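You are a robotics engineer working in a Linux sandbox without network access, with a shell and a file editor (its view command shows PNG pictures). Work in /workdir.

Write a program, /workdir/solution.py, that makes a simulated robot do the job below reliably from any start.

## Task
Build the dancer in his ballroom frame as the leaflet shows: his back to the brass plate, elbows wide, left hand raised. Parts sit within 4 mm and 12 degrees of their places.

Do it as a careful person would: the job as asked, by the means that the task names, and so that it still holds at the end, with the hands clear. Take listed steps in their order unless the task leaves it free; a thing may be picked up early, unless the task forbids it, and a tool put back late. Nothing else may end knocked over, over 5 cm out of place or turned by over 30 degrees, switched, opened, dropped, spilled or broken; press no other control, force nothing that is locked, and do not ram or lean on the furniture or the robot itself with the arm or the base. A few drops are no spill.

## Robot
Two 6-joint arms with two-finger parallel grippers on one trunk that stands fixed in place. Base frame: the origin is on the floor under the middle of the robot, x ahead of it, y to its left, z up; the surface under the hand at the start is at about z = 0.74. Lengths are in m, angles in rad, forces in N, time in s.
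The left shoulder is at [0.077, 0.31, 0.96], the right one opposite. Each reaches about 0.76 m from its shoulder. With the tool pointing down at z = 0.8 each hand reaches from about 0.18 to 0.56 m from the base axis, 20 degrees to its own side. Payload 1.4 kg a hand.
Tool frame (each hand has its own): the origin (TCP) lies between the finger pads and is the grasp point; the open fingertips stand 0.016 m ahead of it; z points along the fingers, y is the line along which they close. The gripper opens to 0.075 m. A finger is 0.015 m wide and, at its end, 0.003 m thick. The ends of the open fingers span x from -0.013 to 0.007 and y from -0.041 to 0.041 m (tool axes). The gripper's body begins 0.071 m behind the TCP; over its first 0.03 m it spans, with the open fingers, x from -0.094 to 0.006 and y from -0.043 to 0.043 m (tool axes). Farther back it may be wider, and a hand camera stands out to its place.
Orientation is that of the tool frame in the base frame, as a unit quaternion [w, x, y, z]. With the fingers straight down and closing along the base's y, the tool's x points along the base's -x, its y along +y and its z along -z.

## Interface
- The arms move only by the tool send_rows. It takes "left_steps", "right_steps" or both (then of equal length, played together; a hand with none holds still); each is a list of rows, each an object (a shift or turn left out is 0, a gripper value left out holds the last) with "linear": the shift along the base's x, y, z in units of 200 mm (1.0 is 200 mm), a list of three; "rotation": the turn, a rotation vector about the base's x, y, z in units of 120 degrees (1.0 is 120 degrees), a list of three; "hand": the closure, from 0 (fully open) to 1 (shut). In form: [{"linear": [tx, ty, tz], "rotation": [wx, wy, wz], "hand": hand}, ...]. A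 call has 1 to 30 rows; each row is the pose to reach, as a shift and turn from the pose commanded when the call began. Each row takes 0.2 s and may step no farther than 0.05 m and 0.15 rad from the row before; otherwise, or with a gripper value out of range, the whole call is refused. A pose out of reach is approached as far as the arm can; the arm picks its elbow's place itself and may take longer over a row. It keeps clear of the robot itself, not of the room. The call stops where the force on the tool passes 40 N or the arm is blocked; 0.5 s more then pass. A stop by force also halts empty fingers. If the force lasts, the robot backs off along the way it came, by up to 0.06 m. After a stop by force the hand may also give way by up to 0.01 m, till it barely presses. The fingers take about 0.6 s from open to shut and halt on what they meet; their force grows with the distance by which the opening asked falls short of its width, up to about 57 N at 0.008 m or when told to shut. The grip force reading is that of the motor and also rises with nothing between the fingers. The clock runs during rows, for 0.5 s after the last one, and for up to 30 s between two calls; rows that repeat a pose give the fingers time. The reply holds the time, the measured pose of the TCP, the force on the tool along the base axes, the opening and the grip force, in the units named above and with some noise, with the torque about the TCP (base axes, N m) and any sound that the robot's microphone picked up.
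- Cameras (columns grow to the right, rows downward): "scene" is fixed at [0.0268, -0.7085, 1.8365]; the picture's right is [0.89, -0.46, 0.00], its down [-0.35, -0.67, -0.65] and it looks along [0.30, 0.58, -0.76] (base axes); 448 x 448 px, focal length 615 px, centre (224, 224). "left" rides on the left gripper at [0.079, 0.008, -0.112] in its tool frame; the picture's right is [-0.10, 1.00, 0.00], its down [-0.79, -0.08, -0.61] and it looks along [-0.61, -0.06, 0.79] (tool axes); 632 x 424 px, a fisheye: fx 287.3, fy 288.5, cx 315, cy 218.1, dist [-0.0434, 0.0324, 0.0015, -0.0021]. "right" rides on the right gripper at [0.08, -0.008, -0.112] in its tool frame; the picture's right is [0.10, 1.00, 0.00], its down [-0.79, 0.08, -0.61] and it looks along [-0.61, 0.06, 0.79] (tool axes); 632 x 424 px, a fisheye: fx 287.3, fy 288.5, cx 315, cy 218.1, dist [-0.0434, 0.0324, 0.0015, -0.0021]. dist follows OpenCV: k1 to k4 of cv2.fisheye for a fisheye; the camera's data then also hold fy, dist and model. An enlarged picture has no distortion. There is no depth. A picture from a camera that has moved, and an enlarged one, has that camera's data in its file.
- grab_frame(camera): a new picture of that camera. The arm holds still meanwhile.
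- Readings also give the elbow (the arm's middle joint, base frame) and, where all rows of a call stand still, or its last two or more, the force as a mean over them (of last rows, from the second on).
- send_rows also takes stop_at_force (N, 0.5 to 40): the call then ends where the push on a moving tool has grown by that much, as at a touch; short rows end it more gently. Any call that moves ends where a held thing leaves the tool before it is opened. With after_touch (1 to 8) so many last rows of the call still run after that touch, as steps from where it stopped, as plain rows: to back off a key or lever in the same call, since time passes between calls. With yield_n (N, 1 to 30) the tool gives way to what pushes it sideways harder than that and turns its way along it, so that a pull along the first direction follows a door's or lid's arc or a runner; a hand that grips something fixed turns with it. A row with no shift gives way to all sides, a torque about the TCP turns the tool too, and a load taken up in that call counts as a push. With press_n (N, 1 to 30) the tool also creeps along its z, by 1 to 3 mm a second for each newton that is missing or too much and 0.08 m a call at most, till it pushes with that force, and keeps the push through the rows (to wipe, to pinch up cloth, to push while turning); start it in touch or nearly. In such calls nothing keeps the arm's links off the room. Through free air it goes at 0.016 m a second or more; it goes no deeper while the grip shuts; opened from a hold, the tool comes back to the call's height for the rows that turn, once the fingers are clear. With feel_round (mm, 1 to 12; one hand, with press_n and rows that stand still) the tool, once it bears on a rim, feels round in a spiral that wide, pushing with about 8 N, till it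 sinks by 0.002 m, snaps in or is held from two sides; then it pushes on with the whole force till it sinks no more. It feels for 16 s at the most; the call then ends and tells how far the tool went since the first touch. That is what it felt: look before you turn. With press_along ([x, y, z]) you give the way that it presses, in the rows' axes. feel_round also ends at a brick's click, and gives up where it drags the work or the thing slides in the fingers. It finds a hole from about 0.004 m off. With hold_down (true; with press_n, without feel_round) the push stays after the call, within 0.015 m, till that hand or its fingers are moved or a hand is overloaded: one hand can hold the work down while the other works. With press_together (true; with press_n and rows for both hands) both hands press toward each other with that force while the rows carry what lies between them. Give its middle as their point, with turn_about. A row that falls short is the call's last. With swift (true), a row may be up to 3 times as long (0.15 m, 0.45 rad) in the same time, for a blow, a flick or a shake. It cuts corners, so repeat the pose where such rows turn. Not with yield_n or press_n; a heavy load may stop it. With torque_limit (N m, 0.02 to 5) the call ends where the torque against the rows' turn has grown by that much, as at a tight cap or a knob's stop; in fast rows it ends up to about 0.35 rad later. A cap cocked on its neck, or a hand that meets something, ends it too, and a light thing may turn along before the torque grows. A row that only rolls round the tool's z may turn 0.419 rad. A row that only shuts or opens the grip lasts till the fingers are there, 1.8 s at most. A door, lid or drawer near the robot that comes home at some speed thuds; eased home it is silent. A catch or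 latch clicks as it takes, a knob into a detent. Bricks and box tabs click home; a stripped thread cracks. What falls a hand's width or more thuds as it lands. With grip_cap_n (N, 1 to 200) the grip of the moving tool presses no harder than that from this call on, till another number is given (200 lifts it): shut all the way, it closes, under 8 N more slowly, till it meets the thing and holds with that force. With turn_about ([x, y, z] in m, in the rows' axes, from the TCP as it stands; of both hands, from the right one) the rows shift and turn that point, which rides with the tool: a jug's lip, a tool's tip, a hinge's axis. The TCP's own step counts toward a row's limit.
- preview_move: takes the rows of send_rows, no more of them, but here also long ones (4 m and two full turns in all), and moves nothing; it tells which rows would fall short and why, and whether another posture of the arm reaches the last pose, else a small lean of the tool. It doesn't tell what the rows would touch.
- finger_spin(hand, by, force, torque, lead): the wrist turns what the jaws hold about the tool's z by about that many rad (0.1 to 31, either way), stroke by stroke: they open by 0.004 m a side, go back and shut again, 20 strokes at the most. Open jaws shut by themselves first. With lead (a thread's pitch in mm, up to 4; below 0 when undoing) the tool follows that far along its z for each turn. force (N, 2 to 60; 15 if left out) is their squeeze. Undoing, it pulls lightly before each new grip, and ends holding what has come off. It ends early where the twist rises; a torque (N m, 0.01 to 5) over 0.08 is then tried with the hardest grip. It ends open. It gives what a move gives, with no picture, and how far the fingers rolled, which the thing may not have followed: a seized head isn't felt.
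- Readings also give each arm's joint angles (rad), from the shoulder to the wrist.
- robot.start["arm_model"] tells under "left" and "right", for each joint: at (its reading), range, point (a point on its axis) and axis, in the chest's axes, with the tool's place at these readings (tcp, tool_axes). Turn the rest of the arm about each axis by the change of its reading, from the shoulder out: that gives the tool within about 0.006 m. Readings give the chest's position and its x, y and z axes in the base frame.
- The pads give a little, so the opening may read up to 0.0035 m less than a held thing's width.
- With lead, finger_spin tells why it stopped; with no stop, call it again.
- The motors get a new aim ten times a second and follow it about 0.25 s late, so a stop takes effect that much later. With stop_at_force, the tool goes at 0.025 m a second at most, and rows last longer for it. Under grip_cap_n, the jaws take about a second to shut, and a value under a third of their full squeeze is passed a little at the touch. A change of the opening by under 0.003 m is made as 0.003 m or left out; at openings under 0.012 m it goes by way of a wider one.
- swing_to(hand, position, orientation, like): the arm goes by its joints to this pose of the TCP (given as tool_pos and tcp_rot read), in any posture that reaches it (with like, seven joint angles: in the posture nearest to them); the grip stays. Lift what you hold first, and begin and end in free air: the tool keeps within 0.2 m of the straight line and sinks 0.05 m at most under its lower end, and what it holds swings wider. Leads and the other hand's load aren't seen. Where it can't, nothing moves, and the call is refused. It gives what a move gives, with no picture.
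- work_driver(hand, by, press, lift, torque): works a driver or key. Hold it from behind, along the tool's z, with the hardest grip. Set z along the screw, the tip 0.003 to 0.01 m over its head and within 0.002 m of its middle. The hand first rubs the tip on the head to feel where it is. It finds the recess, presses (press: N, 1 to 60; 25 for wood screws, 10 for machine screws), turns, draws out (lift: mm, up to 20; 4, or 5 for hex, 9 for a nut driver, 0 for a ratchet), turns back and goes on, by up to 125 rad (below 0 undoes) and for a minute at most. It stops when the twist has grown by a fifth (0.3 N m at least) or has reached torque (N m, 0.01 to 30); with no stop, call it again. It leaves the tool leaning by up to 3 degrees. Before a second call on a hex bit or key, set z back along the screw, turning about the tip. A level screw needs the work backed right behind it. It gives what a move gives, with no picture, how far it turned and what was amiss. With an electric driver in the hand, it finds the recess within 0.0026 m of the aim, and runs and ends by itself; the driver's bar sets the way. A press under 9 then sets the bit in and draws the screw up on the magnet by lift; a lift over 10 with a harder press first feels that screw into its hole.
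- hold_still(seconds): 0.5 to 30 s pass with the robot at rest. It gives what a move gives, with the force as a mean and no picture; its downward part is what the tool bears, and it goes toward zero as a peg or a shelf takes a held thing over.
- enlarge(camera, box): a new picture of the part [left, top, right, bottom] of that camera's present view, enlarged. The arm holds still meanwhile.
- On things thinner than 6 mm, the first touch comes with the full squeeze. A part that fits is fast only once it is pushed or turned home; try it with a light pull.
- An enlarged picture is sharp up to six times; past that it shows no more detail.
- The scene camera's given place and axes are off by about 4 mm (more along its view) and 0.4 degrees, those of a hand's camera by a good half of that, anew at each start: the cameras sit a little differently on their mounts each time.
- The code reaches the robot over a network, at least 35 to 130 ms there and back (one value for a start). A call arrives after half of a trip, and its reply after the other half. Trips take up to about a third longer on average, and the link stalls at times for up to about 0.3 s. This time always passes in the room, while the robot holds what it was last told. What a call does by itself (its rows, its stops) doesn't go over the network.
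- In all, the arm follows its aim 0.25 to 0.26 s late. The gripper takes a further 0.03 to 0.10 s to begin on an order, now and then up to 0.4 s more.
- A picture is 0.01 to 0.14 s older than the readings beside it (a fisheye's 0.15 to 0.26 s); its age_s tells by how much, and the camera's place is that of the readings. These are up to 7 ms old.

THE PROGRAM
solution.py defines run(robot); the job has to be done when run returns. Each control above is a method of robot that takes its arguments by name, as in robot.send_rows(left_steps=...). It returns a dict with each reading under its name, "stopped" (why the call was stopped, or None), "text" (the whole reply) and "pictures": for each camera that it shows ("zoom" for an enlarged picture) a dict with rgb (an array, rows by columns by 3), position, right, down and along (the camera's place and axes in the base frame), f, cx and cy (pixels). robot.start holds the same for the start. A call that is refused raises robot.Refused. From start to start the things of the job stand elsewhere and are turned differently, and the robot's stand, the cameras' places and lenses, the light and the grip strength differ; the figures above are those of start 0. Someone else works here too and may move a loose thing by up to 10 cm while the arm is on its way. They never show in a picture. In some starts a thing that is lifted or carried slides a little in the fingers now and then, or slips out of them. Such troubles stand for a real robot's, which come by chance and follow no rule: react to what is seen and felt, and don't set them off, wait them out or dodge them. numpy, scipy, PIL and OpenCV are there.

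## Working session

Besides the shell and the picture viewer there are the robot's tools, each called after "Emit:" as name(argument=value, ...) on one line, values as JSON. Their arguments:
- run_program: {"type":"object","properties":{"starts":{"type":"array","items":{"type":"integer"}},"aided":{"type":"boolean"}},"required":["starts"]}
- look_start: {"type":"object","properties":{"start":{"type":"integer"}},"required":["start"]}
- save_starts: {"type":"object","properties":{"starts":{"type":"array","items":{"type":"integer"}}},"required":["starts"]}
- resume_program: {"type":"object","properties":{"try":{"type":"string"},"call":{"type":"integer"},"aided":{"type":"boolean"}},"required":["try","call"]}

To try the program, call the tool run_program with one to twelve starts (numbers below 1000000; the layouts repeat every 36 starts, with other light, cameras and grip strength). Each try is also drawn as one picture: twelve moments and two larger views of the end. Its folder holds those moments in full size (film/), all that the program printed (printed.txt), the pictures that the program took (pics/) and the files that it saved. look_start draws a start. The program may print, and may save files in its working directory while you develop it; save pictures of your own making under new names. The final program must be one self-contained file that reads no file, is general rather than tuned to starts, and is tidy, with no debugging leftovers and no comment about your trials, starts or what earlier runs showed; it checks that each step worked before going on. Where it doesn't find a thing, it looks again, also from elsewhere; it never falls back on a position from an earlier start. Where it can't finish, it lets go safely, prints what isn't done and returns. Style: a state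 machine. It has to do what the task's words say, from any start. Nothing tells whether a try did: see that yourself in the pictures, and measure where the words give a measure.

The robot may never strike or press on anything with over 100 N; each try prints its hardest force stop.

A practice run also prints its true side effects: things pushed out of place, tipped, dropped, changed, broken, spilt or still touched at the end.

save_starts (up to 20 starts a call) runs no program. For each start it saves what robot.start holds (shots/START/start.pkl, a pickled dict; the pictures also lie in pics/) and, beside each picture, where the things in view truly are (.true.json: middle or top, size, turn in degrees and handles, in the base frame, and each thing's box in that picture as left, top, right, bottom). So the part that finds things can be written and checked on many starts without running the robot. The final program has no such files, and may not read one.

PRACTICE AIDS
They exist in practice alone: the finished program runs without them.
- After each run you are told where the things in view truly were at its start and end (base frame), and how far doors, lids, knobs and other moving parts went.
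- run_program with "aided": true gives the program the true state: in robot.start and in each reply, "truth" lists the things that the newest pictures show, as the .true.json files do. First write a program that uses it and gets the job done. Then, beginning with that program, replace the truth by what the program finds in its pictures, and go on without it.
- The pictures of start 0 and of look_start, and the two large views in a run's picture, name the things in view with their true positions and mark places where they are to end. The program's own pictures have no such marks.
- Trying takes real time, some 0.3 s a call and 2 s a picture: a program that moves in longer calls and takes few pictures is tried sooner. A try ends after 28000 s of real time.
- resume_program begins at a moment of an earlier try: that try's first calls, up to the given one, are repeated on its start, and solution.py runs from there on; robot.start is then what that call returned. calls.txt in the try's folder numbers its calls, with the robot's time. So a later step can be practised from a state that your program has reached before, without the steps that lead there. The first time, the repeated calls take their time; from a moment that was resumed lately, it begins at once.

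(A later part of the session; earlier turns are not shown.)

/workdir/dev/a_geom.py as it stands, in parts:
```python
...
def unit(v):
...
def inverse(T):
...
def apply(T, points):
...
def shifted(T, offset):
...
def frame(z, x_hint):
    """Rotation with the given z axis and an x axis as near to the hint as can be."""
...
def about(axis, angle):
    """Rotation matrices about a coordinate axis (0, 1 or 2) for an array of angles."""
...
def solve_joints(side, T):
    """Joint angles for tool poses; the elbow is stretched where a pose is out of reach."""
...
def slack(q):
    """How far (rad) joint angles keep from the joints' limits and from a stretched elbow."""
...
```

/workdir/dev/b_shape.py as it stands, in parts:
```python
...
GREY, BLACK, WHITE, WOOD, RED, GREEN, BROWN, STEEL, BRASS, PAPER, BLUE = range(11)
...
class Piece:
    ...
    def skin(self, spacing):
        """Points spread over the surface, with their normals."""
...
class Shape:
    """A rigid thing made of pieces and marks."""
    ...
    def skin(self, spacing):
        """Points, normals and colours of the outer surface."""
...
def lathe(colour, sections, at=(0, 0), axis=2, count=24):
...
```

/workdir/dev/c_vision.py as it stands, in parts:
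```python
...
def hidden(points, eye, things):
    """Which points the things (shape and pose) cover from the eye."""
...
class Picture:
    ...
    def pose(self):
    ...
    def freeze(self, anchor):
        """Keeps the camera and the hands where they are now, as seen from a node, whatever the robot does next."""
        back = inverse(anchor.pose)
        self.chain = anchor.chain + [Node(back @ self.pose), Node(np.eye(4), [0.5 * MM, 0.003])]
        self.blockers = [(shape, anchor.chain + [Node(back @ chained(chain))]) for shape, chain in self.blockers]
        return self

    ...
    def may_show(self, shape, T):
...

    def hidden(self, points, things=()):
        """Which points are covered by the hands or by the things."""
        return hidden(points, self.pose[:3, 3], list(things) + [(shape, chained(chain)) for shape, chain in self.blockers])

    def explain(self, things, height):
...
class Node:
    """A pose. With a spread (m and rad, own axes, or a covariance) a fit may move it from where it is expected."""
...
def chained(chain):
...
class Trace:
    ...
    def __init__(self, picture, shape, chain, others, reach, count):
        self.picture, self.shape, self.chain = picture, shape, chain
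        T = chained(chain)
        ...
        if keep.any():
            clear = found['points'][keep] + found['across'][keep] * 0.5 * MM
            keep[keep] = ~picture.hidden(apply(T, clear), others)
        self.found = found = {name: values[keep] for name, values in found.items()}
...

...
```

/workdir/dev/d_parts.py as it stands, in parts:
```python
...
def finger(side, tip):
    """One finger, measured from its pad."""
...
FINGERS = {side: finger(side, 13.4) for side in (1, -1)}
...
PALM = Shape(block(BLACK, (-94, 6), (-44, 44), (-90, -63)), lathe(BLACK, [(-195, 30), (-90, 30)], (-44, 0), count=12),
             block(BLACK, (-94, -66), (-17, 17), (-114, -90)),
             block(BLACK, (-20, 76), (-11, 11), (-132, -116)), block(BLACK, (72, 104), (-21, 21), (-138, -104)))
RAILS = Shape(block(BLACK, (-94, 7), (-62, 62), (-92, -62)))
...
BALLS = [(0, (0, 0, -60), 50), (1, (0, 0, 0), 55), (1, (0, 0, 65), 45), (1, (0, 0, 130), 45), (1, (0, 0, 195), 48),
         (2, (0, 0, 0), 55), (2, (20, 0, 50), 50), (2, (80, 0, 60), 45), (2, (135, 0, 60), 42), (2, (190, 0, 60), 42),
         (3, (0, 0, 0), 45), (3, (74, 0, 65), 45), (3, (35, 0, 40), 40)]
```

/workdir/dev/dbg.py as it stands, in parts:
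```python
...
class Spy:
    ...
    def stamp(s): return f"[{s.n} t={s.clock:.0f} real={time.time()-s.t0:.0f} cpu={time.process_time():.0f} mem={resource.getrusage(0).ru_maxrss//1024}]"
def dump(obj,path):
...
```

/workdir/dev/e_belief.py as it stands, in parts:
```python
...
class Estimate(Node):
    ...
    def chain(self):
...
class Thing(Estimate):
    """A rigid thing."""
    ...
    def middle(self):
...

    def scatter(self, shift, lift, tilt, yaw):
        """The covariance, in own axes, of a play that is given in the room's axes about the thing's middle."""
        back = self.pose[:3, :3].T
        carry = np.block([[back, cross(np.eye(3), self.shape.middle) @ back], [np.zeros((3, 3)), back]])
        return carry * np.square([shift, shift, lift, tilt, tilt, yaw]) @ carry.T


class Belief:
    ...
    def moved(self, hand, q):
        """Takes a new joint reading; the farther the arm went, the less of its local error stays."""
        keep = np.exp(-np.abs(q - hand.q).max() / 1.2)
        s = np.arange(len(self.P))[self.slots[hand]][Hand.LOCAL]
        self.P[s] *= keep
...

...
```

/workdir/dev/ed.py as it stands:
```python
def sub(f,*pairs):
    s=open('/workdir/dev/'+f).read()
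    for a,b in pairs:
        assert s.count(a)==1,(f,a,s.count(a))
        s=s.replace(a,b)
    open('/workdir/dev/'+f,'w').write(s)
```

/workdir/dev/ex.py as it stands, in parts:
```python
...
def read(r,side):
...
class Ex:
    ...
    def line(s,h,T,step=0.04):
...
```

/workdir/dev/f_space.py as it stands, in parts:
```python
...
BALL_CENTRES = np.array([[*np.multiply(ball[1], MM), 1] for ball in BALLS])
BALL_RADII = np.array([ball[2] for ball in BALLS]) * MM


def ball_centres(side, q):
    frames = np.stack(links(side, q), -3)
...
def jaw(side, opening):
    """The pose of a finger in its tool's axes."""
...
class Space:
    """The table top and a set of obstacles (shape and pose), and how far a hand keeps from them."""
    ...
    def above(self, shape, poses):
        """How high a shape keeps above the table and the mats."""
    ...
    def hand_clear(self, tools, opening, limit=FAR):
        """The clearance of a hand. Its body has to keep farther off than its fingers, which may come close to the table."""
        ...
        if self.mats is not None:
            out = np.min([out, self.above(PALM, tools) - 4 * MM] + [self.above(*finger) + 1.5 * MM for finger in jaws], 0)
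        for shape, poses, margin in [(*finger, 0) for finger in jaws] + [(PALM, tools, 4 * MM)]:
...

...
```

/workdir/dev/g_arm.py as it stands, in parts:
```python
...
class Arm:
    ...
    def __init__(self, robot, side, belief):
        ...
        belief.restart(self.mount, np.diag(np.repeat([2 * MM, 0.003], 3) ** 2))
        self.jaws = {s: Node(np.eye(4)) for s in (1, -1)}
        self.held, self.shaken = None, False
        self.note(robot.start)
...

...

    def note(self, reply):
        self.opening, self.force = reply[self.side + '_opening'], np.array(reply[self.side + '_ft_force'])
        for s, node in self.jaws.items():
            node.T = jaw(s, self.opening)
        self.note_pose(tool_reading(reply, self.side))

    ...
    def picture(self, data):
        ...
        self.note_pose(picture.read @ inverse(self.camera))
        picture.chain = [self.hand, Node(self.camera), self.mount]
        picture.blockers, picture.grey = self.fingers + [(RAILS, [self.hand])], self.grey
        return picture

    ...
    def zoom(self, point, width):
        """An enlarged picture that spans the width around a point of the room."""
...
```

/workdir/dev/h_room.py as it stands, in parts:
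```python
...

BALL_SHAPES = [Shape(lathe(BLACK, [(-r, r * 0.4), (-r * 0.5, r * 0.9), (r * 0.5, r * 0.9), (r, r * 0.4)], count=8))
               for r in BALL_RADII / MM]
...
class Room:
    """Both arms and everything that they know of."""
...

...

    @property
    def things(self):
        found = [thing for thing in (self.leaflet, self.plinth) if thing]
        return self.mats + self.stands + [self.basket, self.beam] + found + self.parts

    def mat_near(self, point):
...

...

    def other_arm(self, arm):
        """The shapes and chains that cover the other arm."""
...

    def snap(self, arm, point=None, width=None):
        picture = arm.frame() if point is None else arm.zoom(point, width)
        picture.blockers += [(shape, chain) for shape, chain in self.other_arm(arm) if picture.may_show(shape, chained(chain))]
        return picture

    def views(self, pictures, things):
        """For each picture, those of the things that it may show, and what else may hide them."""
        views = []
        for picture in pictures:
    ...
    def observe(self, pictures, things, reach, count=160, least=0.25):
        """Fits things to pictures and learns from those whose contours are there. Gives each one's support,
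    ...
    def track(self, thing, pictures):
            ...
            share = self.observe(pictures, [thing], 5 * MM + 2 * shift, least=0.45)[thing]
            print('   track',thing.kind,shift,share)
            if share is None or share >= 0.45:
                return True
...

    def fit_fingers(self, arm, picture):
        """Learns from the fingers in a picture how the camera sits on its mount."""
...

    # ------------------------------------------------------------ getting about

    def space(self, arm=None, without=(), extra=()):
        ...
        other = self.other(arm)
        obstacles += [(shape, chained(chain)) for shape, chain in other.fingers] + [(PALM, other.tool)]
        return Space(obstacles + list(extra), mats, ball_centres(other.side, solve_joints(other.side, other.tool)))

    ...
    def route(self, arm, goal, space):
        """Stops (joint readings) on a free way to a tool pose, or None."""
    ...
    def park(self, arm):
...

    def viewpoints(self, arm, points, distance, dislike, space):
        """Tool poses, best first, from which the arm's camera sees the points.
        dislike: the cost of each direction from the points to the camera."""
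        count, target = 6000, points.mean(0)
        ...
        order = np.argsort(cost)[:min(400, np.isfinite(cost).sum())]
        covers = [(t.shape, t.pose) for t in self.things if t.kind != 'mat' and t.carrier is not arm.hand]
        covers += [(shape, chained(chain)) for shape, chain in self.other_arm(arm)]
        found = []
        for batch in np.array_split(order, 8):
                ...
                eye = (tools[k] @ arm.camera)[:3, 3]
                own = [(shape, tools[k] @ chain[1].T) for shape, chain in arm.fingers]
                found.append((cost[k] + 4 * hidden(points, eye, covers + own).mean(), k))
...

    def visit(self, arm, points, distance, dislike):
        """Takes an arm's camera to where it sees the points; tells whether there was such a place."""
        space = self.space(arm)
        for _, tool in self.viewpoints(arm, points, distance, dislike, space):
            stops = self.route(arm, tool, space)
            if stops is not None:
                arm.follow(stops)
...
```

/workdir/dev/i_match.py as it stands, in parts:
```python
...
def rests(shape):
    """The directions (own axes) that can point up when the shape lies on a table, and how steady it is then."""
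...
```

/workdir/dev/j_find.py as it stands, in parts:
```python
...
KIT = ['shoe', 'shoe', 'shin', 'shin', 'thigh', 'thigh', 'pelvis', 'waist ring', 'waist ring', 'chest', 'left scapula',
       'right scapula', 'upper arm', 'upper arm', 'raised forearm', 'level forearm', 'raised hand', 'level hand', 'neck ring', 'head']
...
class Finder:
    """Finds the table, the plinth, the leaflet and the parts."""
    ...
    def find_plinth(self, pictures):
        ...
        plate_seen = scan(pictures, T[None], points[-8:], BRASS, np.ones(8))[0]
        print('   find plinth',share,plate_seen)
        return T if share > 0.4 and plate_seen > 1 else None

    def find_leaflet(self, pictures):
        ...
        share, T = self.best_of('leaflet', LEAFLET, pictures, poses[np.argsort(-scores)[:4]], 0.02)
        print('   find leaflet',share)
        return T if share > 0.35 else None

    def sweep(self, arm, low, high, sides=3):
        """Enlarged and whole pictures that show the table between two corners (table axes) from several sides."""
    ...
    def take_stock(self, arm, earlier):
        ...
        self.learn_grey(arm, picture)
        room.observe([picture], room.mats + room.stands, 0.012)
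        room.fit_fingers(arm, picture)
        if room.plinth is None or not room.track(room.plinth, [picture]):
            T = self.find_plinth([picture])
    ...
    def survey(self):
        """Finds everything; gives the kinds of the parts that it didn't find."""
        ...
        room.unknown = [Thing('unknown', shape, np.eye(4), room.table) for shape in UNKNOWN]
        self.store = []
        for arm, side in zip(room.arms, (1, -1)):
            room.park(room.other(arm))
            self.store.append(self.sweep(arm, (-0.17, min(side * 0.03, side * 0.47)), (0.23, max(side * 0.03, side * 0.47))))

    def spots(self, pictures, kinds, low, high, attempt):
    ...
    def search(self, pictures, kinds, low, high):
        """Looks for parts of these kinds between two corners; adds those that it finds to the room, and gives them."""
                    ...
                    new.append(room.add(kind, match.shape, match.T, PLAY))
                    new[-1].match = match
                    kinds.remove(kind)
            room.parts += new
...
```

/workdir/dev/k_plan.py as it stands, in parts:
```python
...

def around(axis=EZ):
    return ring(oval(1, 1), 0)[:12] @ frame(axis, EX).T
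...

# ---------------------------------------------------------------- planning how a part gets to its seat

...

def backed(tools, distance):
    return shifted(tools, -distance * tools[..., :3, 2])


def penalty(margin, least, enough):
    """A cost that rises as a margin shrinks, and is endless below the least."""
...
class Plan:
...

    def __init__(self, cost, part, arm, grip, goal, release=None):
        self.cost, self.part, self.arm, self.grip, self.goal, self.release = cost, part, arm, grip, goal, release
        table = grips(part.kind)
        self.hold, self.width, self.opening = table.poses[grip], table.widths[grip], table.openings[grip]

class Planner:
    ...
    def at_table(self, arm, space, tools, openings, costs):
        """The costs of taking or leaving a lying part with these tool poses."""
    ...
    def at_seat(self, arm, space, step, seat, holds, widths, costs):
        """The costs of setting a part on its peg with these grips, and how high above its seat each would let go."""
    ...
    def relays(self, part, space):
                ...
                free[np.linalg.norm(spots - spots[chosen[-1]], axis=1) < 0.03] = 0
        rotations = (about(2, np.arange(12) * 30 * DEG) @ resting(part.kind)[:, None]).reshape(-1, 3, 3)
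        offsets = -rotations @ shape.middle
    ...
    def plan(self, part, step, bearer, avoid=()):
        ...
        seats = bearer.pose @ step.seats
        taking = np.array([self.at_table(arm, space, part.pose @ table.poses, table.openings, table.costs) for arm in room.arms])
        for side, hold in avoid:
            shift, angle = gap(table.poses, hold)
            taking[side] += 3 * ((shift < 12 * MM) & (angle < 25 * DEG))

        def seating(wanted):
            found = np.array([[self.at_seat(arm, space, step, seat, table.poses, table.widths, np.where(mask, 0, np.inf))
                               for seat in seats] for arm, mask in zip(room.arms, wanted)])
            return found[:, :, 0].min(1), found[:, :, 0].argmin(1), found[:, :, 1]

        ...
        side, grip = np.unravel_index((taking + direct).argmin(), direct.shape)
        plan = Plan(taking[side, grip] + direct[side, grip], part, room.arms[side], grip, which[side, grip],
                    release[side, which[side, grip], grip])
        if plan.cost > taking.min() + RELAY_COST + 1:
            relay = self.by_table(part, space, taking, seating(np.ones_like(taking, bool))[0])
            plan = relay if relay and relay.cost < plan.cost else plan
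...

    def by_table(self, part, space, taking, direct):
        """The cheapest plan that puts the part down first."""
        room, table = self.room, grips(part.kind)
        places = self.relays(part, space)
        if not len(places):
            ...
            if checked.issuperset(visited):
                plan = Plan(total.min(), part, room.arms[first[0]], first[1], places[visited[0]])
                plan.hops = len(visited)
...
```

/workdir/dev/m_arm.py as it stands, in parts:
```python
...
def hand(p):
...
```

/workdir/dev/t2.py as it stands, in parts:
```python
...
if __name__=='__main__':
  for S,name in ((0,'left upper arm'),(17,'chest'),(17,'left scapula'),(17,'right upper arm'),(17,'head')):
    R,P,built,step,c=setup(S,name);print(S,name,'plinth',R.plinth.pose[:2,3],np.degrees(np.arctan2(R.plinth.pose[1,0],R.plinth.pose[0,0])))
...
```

```bash
cd /workdir/dev; python - <<'E'
s=open('k_plan.py').read()
a=s.index("def around(axis=EZ):");b=s.index("# ---------------------------------------------------------------- planning how")
new='''def around(axis=EZ, start=EX, angles=range(0, 180, 15)):
    """Lines across an axis, at these angles (degrees) from a start."""
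    axes = frame(axis, start)
    return [np.cos(angle * DEG) * axes[:, 0] + np.sin(angle * DEG) * axes[:, 1] for angle in angles]


ROLLED, SWUNG = around(EX, EY, (0, 15, 30, 45, 68, 90, 112, 135, 150, 165)), around(EZ, EY, range(-45, 46, 15))
# Where each part may be pinched: a point (mm), the lines along which the fingers close, and a cost.
PINCHES = {
    'shoe': [((0, 3, 6.5), [EX], 0), ((0, 14, 6), [EX], 0.1), ((0, 12.85, 5), [EY], 1.5), ((0, 8, 7), [EZ], 1)],
    'shin': [((0, 0, 33), around(), 0.1), ((0, 0, 44), around(), 0)],
    'thigh': [((0, 0, 34), around(), 0.2), ((0, 0, 46), around(), 0)],
    'pelvis': [((0, 0, 15), [EY], 0), ((0, 0, 13), [EX], 0.8), ((0, 0, 48), [EX, EY], 0.2), ((0, 0, 62), [EX, EY], 0.4)],
    'waist ring': [((0, 0, 5.5), [EY], 0), ((0, 0, 5.5), [EX], 0.5), ((14, 0, 5.5), [EZ], 0.5), ((-14, 0, 5.5), [EZ], 0.5)],
    'chest': [((0, 0, 29), [EY], 0), ((0, 0, 50), [EY], 0.5), ((0, 0, 80), [EX, EY], 0.3), ((0, 0, 86), [EX, EY], 0.4),
              ((0, 0, 11), [EX], 2), *[((x * 30.7, 0, 59), around(angles=(15 * x, 90 + 15 * x)), 1.5) for x in (-1, 1)],
              *[((x, y, 21), [EZ], 1.5) for x in (-22, 22) for y in (-8, 8)]],
    'upper arm': [((0, 0, 9), SWUNG, 0.4), ((19, 0, 9), ROLLED, 0)],
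    'raised forearm': [((1.5, 0, 12), around(), 0.3), ((4.2, 0, 24), around((1, 0, 4)), 0), ((7.5, 0, 37), around((1, 0, 3.5)), 0.3)],
    'level forearm': [((0, 0, 4.5), SWUNG, 0.4), ((22, 0, 0), ROLLED, 0)],
    'raised hand': [((0, 0, 7), around(angles=range(-30, 31, 15)), 0.1), ((0, 0, 20), [EX], 0.3), ((0, 0, 27), [EY], 0.6)],
    'level hand': [((0, 0, 4.5), SWUNG, 0), ((20, 0, 1.6), [EY], 0.1), ((32, 0, 1.6), [EZ], 1.2), ((0, 0, 4.5), [EZ], 0.5)],
    'neck ring': [((0, 0, 5.5), around(), 0), ((0, 0, 5.5), [EZ], 1)],
    'head': [((0, -0.6, 26), around(), 0)],
}
for _side, _kind in ((-1, 'left scapula'), (1, 'right scapula')):
    PINCHES[_kind] = [((0, -14, 3.9), [EX], 0), ((0, -2, 3.9), [EX], 0), ((0, -8, 3.9), [EY], 0.1), ((0, -12, 3.9), [EZ], 0.5),
                      ((-15 * _side, -24.4, -14), [EY], 0.8), ((-17 * _side, -24.4, 1), [EY], 0.8)]
# Where on the pads (tool axes, mm) the pinched point may lie, and a cost.
PADS = [((0, 0, 3), 0), ((0, 0, 8), 0.15), ((0, 0, 11.5), 0.5), ((3.5, 0, 11), 0.7), ((-3.5, 0, 11), 0.7)]


def backed(tools, distance):
    return shifted(tools, -distance * tools[..., :3, 2])


class Grips:
    """Ways to hold a part: the tool's poses in the part's axes, with the widths between the pads, and costs."""

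    def __init__(self, poses, widths, costs):
        self.poses, self.widths, self.costs = poses, widths, costs
        self.openings = np.minimum(widths + 13 * MM, WIDEST)

    def plus(self, hold, width):
        return Grips(np.concatenate([self.poses, hold[None]]), np.append(self.widths, width), np.append(self.costs, 0))


def pinch(shape, centre, line, pads):
    """The tool's poses, widths and costs for one pinch. Slanted faces cost more."""
    points, normals, _ = shape.skin(1.2 * MM)
    along = (points - centre) @ line
    near = np.linalg.norm(points - centre - along[:, None] * line, axis=1) < 3 * MM
    near &= np.abs(along) < (36 * MM if np.abs(along[near]).min() > 4.5 * MM else 5 * MM)
    ends = along[near].min(), along[near].max()
    slant = max(np.arccos(min(abs(unit(normals[near & (np.abs(along - end) < 2 * MM)].sum(0)) @ line), 1)) for end in ends)
    points = points[(along > ends[0] - 3 * MM) & (along < ends[1] + 3 * MM)]
    across = frame(line, EZ if abs(line[2]) < 0.9 else EX)[:, [1, 2, 0]] @ about(1, np.arange(24) * 15 * DEG)
    rotations = np.concatenate([across, across @ about(2, np.pi)])
    for pad, cost in pads:
        for T in pose(rotations, centre - rotations @ pad * MM):
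            x, y, z = apply(inverse(T), points).T / MM
            y = y[(np.abs(x) < 6.4) & (np.abs(z - 3) < 10.4)] * MM
            yield shifted(T, T[:3, 1] * (y.min() + y.max()) / 2), np.ptp(y), cost + min(slant / (20 * DEG), 1.2) ** 2


@functools.cache
def grips(kind):
    shape = SHAPES[kind]
    found = [(T, width, cost + more) for centre, lines, cost in PINCHES[kind] for line in lines
             for T, width, more in pinch(shape, np.multiply(centre, MM), line, PADS[:3] if len(lines) > 7 else PADS)]
    poses, widths, costs = map(np.array, zip(*found))
    alone = Space([(shape, np.eye(4))])
    clear = np.min([alone.hand_clear(backed(poses, d), widths + 5 * MM, 3 * MM) for d in (0, 0.01, 0.02)], 0)
    keep = (clear > 0.5 * MM) & (widths < WIDEST - 5 * MM)
    return Grips(poses[keep], widths[keep], costs[keep])


def resting(kind, up):
    """The rotations in which a part may be put down, to be taken anew; among them the one nearest to its present up."""
    limb = [EZ, -EZ, EY, -EY]
    ups = {'left scapula': [-EZ, (0.7, 0, 0.7), (0, -0.7, 0.7), EY], 'right scapula': [-EZ, (-0.7, 0, 0.7), (0, -0.7, 0.7), EY],
           'level hand': [(0.25, 0, 1), EY, -EY], 'raised hand': [EZ, EX, -EX], 'chest': [EZ, EY, -EY], 'upper arm': limb,
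           'level forearm': limb, 'waist ring': [EZ, -EZ], 'neck ring': [EZ, -EZ], 'shoe': [EZ, EX, -EX]}.get(kind, [EZ])
    steady = rests(SHAPES[kind])
    return np.swapaxes(frame(steady[np.unique((np.array(ups + [up]) @ steady.T).argmax(1))], [0.8, 0.5, 0.33]), 1, 2)


'''
s=s[:a]+new+s[b:]
open('k_plan.py','w').write(s)
from ed import sub
sub('k_plan.py',
('''def backed(tools, distance):
    return shifted(tools, -distance * tools[..., :3, 2])


def penalty''','def penalty'),
('''    def __init__(self, cost, part, arm, grip, goal, release=None):
        self.cost, self.part, self.arm, self.grip, self.goal, self.release = cost, part, arm, grip, goal, release
        table = grips(part.kind)
''','''    def __init__(self, cost, part, arm, table, grip, goal, release=None):
        self.cost, self.part, self.arm, self.goal, self.release = cost, part, arm, goal, release
'''),
("@ resting(part.kind)[:, None])","@ resting(part.kind, part.pose[2, :3])[:, None])"),
('''        taking = np.array([self.at_table(arm, space, part.pose @ table.poses, table.openings, table.costs) for arm in room.arms])
        for side, hold in avoid:
            shift, angle = gap(table.poses, hold)
            taking[side] += 3 * ((shift < 12 * MM) & (angle < 25 * DEG))
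''','''        holder = next((arm for arm in room.arms if arm.held is part), None)
        if holder:
            table = table.plus(inverse(part.T), holder.opening + 1 * MM)
            taking = np.full((2, len(table.poses)), np.inf)
            taking[room.arms.index(holder), -1] = 0
        else:
            taking = np.array([self.at_table(arm, space, part.pose @ table.poses, table.openings, table.costs) for arm in room.arms])
        dislike = np.zeros_like(taking)
        for arm, hold in avoid:
            shift, angle = gap(table.poses, hold)
            dislike[room.arms.index(arm)] += 2 * ((shift < 12 * MM) & (angle < 25 * DEG))
'''),
('''            found = np.array([[self.at_seat(arm, space, step, seat, table.poses, table.widths, np.where(mask, 0, np.inf))
                               for seat in seats] for arm, mask in zip(room.arms, wanted)])
''','''            found = np.array([[self.at_seat(arm, space, step, seat, table.poses, table.widths, costs)
                               for seat in seats] for arm, costs in zip(room.arms, np.where(wanted, dislike, np.inf))])
'''),
("part, room.arms[side], grip, which[side, grip],","part, room.arms[side], table, grip, which[side, grip],"),
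("self.by_table(part, space, taking, seating(np.ones_like(taking, bool))[0])","self.by_table(part, space, table, taking + dislike, seating(True)[0] + table.costs / 2)"),
('''    def by_table(self, part, space, taking, direct):
        """The cheapest plan that puts the part down first."""
        room, table = self.room, grips(part.kind)
''','''    def by_table(self, part, space, table, taking, direct):
        """The cheapest plan that puts the part down first."""
        room = self.room
'''),
("room.arms[first[0]], first[1], places","room.arms[first[0]], table, first[1], places"),
)
E
cat > t4.py <<'E'
from t2 import *
for k in SHAPES:
    t=time.time();g=grips(k);print(k,len(g.poses),np.percentile(g.widths*1000,[0,50,100]).round(1),np.percentile(g.costs,[0,50,100]).round(2),round(time.time()-t,1))
E
python t4.py; (python t5.py 0 1 3 > /tmp/a.txt 2>&1 &  python t5.py 17 6 11 > /tmp/b.txt 2>&1; wait); grep -E "NONE|\] \[|start|transf|Error|line" /tmp/a.txt /tmp/b.txt | cut -c11-
```

```text
shoe 960 [14.  21.  51.2] [0.09 0.9  2.25] 1.0
shin 3456 [20.4 20.6 20.7] [0.01 0.22 0.66] 0.8
thigh 3456 [25.5 26.6 26.8] [0.   0.3  0.74] 0.8
pelvis 1048 [ 8.   8.  62.3] [0.01 0.83 1.53] 0.8
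waist ring 960 [11. 22. 49.] [0.  0.7 1.2] 0.1
chest 1387 [ 6.   6.  68.8] [0.04 1.1  4.14] 1.0
left scapula 737 [ 3.8 19.4 35.8] [0.  0.7 1.5] 0.3
right scapula 735 [ 3.8 19.4 35.8] [0.  0.7 1.5] 0.3
upper arm 2170 [18.  21.8 31.1] [0.   0.53 2.54] 0.5
raised forearm 4893 [16.  18.5 23. ] [0.02 0.53 1.1 ] 0.6
level forearm 1742 [17.1 19.2 25.9] [0.   0.56 2.54] 0.4
raised hand 1391 [10.8 14.3 19.2] [0.12 0.78 1.62] 0.2
level hand 1352 [ 8.9 19.4 23.6] [0.  0.7 2.5] 0.2
neck ring 1968 [11.1 16.7 16.8] [0.06 0.22 1.7 ] 0.1
head 1670 [30.6 33.9 37.5] [0.   0.53 1.39] 0.3
:start 0 [0.38 0.17]
:  left scapula       2s  [l c9.4 w4 lean45>46 at[ 0.38 -0.14]] [r c3.2 w36 lean15>60 rel15]
:  level hand         6s  [r c6.6 w10 lean24>9 at[ 0.34 -0.09]] [l c1.4 w10 lean47>30 rel2]
:transfers 22 time 48.4091420173645
:start 1 [0.33 0.1 ]
:  upper waist ring   8s  [l c9.7 w49 lean1>0 at[0.43 0.02]] [r c2.7 w33 lean30>30 rel9]
:  chest              2s  [r c6.0 w6 lean39>27 at[0.47 0.05]] [l c0.4 w6 lean33>60 rel2]
:  left scapula       2s  [l c7.2 w36 lean14>17 at[ 0.28 -0.17]] [r c1.9 w36 lean4>45 rel15]
:  level hand         6s  [r c9.6 w10 lean8>16 at[ 0.28 -0.16]] [l c3.9 w20 lean48>30 rel2]
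:  neck ring         17s  NONE
:  head               3s  [r c4.1 w31 lean29>30 at[ 0.28 -0.16]] [r c0.1 w37 lean45>45 rel2]
:transfers 24 time 105.06587076187134
:start 3 [0.34 0.18]
:  left scapula       0s  NONE
:  level forearm     13s  [r c8.3 w17 lean0>0 at[ 0.27 -0.07]] [l c3.3 w18 lean15>15 rel2]
:  raised hand        1s  NONE
:  level hand         0s  NONE
:  head               3s  [r c4.1 w37 lean1>0 at[ 0.27 -0.07]] [l c0.1 w37 lean30>30 rel2]
:transfers 19 time 93.95813965797424
:start 17 [0.46 0.18]
:  right shoe         5s  [l c11.4 w21 lean15>0 at[0.28 0.09]] [l c5.4 w21 lean45>45 rel47]
:  chest              3s  [l c10.7 w64 lean33>45 at[0.28 0.09]] [l c0.4 w6 lean5>90 rel2]
:  left scapula       1s  NONE
:  level forearm     14s  [r c5.9 w17 lean0>0 at[0.28 0.09]] [l c1.1 w17 lean30>30 rel2]
:  level hand         5s  [r c7.1 w10 lean16>18 at[ 0.28 -0.07]] [l c1.4 w10 lean30>45 rel2]
:  neck ring         13s  NONE
:  head               4s  [r c4.6 w31 lean16>21 at[ 0.29 -0.1 ]] [l c0.3 w31 lean21>90 rel2]
:transfers 23 time 87.28831100463867
:start 6 [0.28 0.12]
:  right shoe         6s  [l c8.4 w21 lean0>0 at[0.44 0.11]] [l c2.4 w21 lean30>30 rel13]
:  level forearm     10s  [r c7.6 w19 lean1>0 at[ 0.3  -0.15]] [l c2.7 w17 lean45>45 rel2]
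:  raised hand        3s  [l c6.4 w14 lean30>30 at[0.47 0.05]] [r c1.3 w13 lean45>45 rel2]
:  level hand        10s  NONE
:  neck ring         14s  NONE
:  head               5s  [r c4.1 w36 lean15>15 at[ 0.29 -0.15]] [l c0.1 w36 lean45>45 rel2]
:transfers 22 time 101.15679717063904
:start 11 [0.47 0.17]
:  chest              3s  [r c4.7 w6 lean60>60 at[0.37 0.27]] [l c0.1 w41 lean30>30 rel2]
:  right scapula      6s  NONE
:  level forearm     10s  [r c6.5 w19 lean15>15 at[ 0.4  -0.04]] [l c1.4 w17 lean30>30 rel2]
:  raised hand        0s  NONE
:  level hand         4s  [r c7.5 w19 lean3>5 at[ 0.35 -0.25]] [l c1.4 w10 lean47>30 rel2]
:  neck ring         13s  NONE
:  head               3s  [r c4.1 w36 lean45>45 at[ 0.4  -0.04]] [l c0.1 w37 lean45>45 rel2]
:transfers 21 time 75.50862383842468
```

```bash
cd /workdir/dev; python - <<'E'
from ed import sub
sub('t2.py',("((0,'left upper arm'),(17,'chest'),(17,'left scapula'),(17,'right upper arm'),(17,'head'))","[(int(a.split(':')[0]),a.split(':')[1]) for a in sys.argv[1:]]"))
E
python t2.py "1:neck ring" "17:neck ring" "3:left scapula" "3:raised hand" "3:level hand" "17:left scapula" "6:level hand" "11:right scapula" "11:raised hand"
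```

```text
1 neck ring plinth [0.33 0.1 ] -120.5178030438729
  part [0.29 0.49 0.75] up(own) [ 0.01 -0.    1.  ] 1968
     left reach 419 take 37 1.9 seat 452 0.5 both 0 places 144
     right reach 0 take 0 inf seat 320 0.5 both 0 places 144
17 neck ring plinth [0.46 0.18] 52.575720596960664
  part [0.36 0.53 0.75] up(own) [ 0.01 -0.    1.  ] 1968
     left reach 371 take 38 1.8 seat 352 0.5 both 0 places 144
     right reach 0 take 0 inf seat 72 0.7 both 0 places 144
3 left scapula plinth [0.34 0.18] -12.389770268752525
  part [0.23 0.25 0.74] up(own) [ 0.7  -0.08  0.71] 737
     left reach 176 take 0 inf seat 29 0.4 both 0 places 288
     right reach 43 take 0 inf seat 0 inf both 0 places 288
3 raised hand plinth [0.34 0.18] -12.389770268752525
  part [0.38 0.58 0.76] up(own) [-0.   -0.01  1.  ] 1391
     left reach 414 take 173 0.5 seat 1 0.1 both 0 places 216
     right reach 0 take 0 inf seat 90 0.1 both 0 places 216
3 level hand plinth [0.34 0.18] -12.389770268752525
  part [ 0.18 -0.12  0.75] up(own) [-0.17  0.98  0.01] 1352
     left reach 223 take 0 inf seat 17 0.1 both 0 places 216
     right reach 306 take 0 inf seat 2 1.6 both 0 places 216
17 left scapula plinth [0.46 0.18] 52.575720596960664
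  part [0.36 0.32 0.74] up(own) [ 0.   -0.69  0.72] 737
     left reach 154 take 2 0.9 seat 1 2.4 both 0 places 288
     right reach 54 take 0 inf seat 21 0.4 both 0 places 288
6 level hand plinth [0.28 0.12] -19.686426921742616
  part [ 0.24 -0.18  0.76] up(own) [ 0.39 -0.17  0.9 ] 1352
     left reach 159 take 24 0.9 seat 18 0.2 both 0 places 216
     right reach 416 take 81 0.6 seat 9 0.2 both 0 places 216
11 right scapula plinth [0.47 0.17] -156.12515554690327
  part [0.5  0.06 0.74] up(own) [-0.7  -0.08  0.7 ] 735
     left reach 99 take 20 1.3 seat 25 0.4 both 0 places 288
     right reach 64 take 0 inf seat 16 0.4 both 0 places 288
11 raised hand plinth [0.47 0.17] -156.12515554690327
  part [0.52 0.5  0.77] up(own) [-0. -0.  1.] 1391
     left reach 146 take 60 0.5 seat 18 0.9 both 0 places 216
     right reach 0 take 0 inf seat 6 1.4 both 0 places 216
```

```bash
cd /workdir/dev; cat > t4.py <<'E'
from t2 import *
inc=np.arange(-30,121,1)
Rs=about(1,-inc*DEG)@np.diag([-1.,1,-1])
for z in (0.75,0.8,0.9,0.95,1.0,1.03,1.06,1.09,1.12):
    o=[]
    for r in (0.15,0.2,0.25,0.3,0.35,0.4,0.45,0.5,0.55,0.6,0.65):
        ok=slack(solve_joints('left',pose(Rs,BASE['left']*[1,1,0]+[r,0,z])))>0.05
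        o.append(f'{inc[ok].min():4d}..{inc[ok].max():3d}' if ok.any() else '    -    ')
    print(z,' '.join(o))
E
python t4.py
```

```text
0.75  -30.. 19  -30.. 30  -30.. 43  -30.. 56  -30.. 61  -20.. 66   -7.. 72    5.. 77   17.. 83   29.. 90   41..100
0.8  -30.. 26  -30.. 35  -30.. 45  -30.. 58  -27.. 67  -17.. 72   -6.. 76    6.. 81   18.. 87   30.. 93   42..101
0.9  -30.. 51  -30.. 60  -29.. 62  -22.. 69  -15.. 83   -7.. 85    1.. 87   13.. 91   24.. 95   35..100   47..107
0.95  -26.. 57  -22.. 69  -18.. 74  -13.. 78   -7.. 89    0.. 92    7.. 94   18.. 97   29..100   40..105   51..111
1.0   -4.. 64   -6.. 75   -5.. 86   -2.. 88    2.. 98    7.. 99   14..100   24..103   35..106   45..110   55..116
1.03    7.. 69    3.. 79    3.. 94    4.. 95    8..105   12..104   18..105   29..106   38..109   48..113   59..119
1.06   17.. 74   12.. 84   10..101   11..102   13..110   17..108   24..109   33..110   43..113   52..117   62..120
1.09   26.. 75   20.. 90   17..108   17..109   19..114   23..113   29..113   38..114   47..116   56..120   66..120
1.12   34.. 75   27.. 96   24..115   24..118   25..119   28..117   35..117   43..118   52..120   61..120   71..120
```

```bash
cd /workdir/dev
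python - <<'E'
from ed import sub
sub('c_vision.py',
('''        self.chain = anchor.chain + [Node(back @ self.pose), Node(np.eye(4), [0.5 * MM, 0.003])]
''','''        self.chain = anchor.chain + [Node(back @ self.pose), self.chain[-1]]
'''),
('''    def hidden(self, points, things=()):
        """Which points are covered by the hands or by the things."""
        return hidden(points, self.pose[:3, 3], list(things) + [(shape, chained(chain)) for shape, chain in self.blockers])
''','''    def hidden(self, points, things=(), but=None):
        """Which points are covered by the things or by the hands, but for the one shape that ends in this node."""
        hands = [(shape, chained(chain)) for shape, chain in self.blockers if chain[-1] is not but]
        return hidden(points, self.pose[:3, 3], list(things) + hands)
'''),
("~picture.hidden(apply(T, clear), others)","~picture.hidden(apply(T, clear), others, chain[-1])"))
sub('e_belief.py',
('''    def scatter(self, shift, lift, tilt, yaw):
        """The covariance, in own axes, of a play that is given in the room's axes about the thing's middle."""
        back = self.pose[:3, :3].T
''','''    def scatter(self, shift, lift, tilt, yaw, up=EZ):
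        """The covariance, in own axes, of a play about the thing's middle: across and along a direction in the room."""
        back = self.pose[:3, :3].T @ frame(up, [0.8, 0.5, 0.33])
'''),
("        keep = np.exp(-np.abs(q - hand.q).max() / 1.2)\n","        way = np.abs(q - hand.q).max()\n        keep = np.exp(-way / 1.2 - min(20 * way, 0.08))\n"))
sub('g_arm.py',
("        self.jaws = {s: Node(np.eye(4)) for s in (1, -1)}\n","        self.fingers = [Thing('finger', FINGERS[s], np.eye(4), self.hand) for s in (1, -1)]\n"),
('''    @property
    def fingers(self):
        return [(FINGERS[s], [self.hand, node]) for s, node in self.jaws.items()]

''',''),
('''        for s, node in self.jaws.items():
            node.T = jaw(s, self.opening)
''','''        for s, finger in zip((1, -1), self.fingers):
            finger.T = jaw(s, self.opening)
'''),
('''        picture.chain = [self.hand, Node(self.camera), self.mount]
        picture.blockers, picture.grey = self.fingers + [(RAILS, [self.hand])], self.grey
''','''        picture.chain = [self.hand, Node(self.camera), self.mount, Node(np.eye(4), [0.4 * MM, 0.002])]
        picture.blockers = [(finger.shape, finger.chain) for finger in self.fingers] + [(RAILS, [self.hand])]
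        picture.grey = self.grey
'''),
('''    def note(self, reply):''','''    def outline(self, tool):
        """The shapes, with their poses, that cover the arm and its hand in a tool pose."""
        centres = ball_centres(self.side, solve_joints(self.side, tool))
        return [(finger.shape, tool @ finger.T) for finger in self.fingers] + [(PALM, tool)] + list(zip(BALL_SHAPES, pose(position=centres)))

    def note(self, reply):'''))
sub('f_space.py',
('''BALL_RADII = np.array([ball[2] for ball in BALLS]) * MM
''','''BALL_RADII = np.array([ball[2] for ball in BALLS]) * MM
BALL_SHAPES = [Shape(lathe(BLACK, [(-r, r * 0.4), (-r * 0.5, r * 0.9), (r * 0.5, r * 0.9), (r, r * 0.4)], count=8))
               for r in BALL_RADII / MM]
'''),
("[self.above(*finger) + 1.5 * MM for finger in jaws]","[3 * self.above(*finger) + 2 * MM for finger in jaws]"))
s=open('h_room.py').read()
a=s.index("BALL_SHAPES =");b=s.index("REST =");s=s[:a]+s[b:]
a=s.index("    def other_arm");b=s.index("    def views")
s=s[:a]+'''    def snap(self, arm, point=None, width=None):
        """A whole picture, or an enlarged one around a point."""
        picture, other = arm.frame() if point is None else arm.zoom(point, width), self.other(arm)
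        picture.blockers += [(finger.shape, finger.chain) for finger in other.fingers]
        picture.blockers += [(shape, [Node(T)]) for shape, T in other.outline(other.tool)[2:] if picture.may_show(shape, T)]
        return picture

'''+s[b:]
a=s.index("    def fit_fingers");b=s.index("    # ------------------------------------------------------------ getting about");s=s[:a]+s[b:]
open('h_room.py','w').write(s)
sub('h_room.py',
("            print('   track',thing.kind,shift,share)\n",""),
("        obstacles += [(shape, chained(chain)) for shape, chain in other.fingers] + [(PALM, other.tool)]\n","        obstacles += other.outline(other.tool)[:3] + [(other.held.shape, other.held.pose)] * 0\n"),
(" + [(other.held.shape, other.held.pose)] * 0",""),
('''    def viewpoints(self, arm, points, distance, dislike, space):
        """Tool poses, best first, from which the arm's camera sees the points.
''','''    def viewpoints(self, arm, points, distance, dislike, space, covers):
        """Tool poses, best first, from which the arm's camera sees the points past the covers.
'''),
('''        covers = [(t.shape, t.pose) for t in self.things if t.kind != 'mat' and t.carrier is not arm.hand]
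        covers += [(shape, chained(chain)) for shape, chain in self.other_arm(arm)]
''',''),
("own = [(shape, tools[k] @ chain[1].T) for shape, chain in arm.fingers]","own = [(finger.shape, tools[k] @ finger.T) for finger in arm.fingers]"),
('''    def visit(self, arm, points, distance, dislike):
        """Takes an arm's camera to where it sees the points; tells whether there was such a place."""
        space = self.space(arm)
        for _, tool in self.viewpoints(arm, points, distance, dislike, space):
            stops = self.route(arm, tool, space)
''','''    def visit(self, arm, points, distance, dislike, work=(), subject=None):
        """Takes an arm's camera to where it sees the points; tells whether there was such a place.
        work: tool poses that the other arm is about to take; the view is meant for the first."""
        other = self.other(arm)
        covers = [(t.shape, t.pose) for t in self.things if t.kind != 'mat' and t.carrier is not arm.hand and t is not subject]
        covers += other.outline(work[0] if len(work) else other.tool)
        later = self.space(arm, extra=[item for tool in work for item in other.outline(tool)])
        space = self.space(arm) if len(work) else later
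        for _, tool in self.viewpoints(arm, points, distance, dislike, later, covers):
            stops = self.route(arm, tool, space)
'''))
sub('j_find.py',
("        room.observe([picture], room.mats + room.stands, 0.012)\n        room.fit_fingers(arm, picture)\n","        room.observe([picture], room.mats + room.stands, 0.012)\n        room.observe([picture], arm.fingers, 3 * MM)\n"),
("            room.fit_fingers(arm, picture)\n        self.find_table","            room.observe([picture], arm.fingers, 3 * MM)\n        self.find_table"),
("        print('   find plinth',share,plate_seen)\n",""),("        print('   find leaflet',share)\n",""),
("                    new[-1].match = match\n",""),
('''        self.store = []
        for arm, side in zip(room.arms, (1, -1)):
            room.park(room.other(arm))
            self.store.append(self.sweep(arm, (-0.17, min(side * 0.03, side * 0.47)), (0.23, max(side * 0.03, side * 0.47))))
''','''        pictures = []
        for arm, side in zip(room.arms, (1, -1)):
            room.park(room.other(arm))
            pictures += self.sweep(arm, (-0.17, min(side * 0.03, side * 0.47)), (0.23, max(side * 0.03, side * 0.47)))
        room.unknown = []
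        self.search(pictures, KIT, (-0.185, -0.52), (0.28, 0.52))
        return pictures
'''))
E
cat > ../solution.py <<'E'
import os
os.environ['OMP_NUM_THREADS']=os.environ['OPENBLAS_NUM_THREADS']='1'
import sys;sys.path.insert(0,'/workdir/dev')
from j_find import *
import dbg
np.set_printoptions(precision=2,suppress=True,linewidth=170)
def run(robot):
    sys.stdout=open('log.txt','w',1)
    robot=dbg.Spy(robot);R=Room(robot);F=Finder(R)
    pics=F.survey()
    print(robot.stamp(),len(pics),len(R.parts),sorted(p.kind for p in R.parts))
    dbg.dump(F,'room.pkl');dbg.dump((F,pics),'survey.pkl')
E
df -h /workdir | tail -1; du -sh ../runs
```

```text
/dev/vda        252G  3.8G   78G   5% /
2.3G	../runs
```

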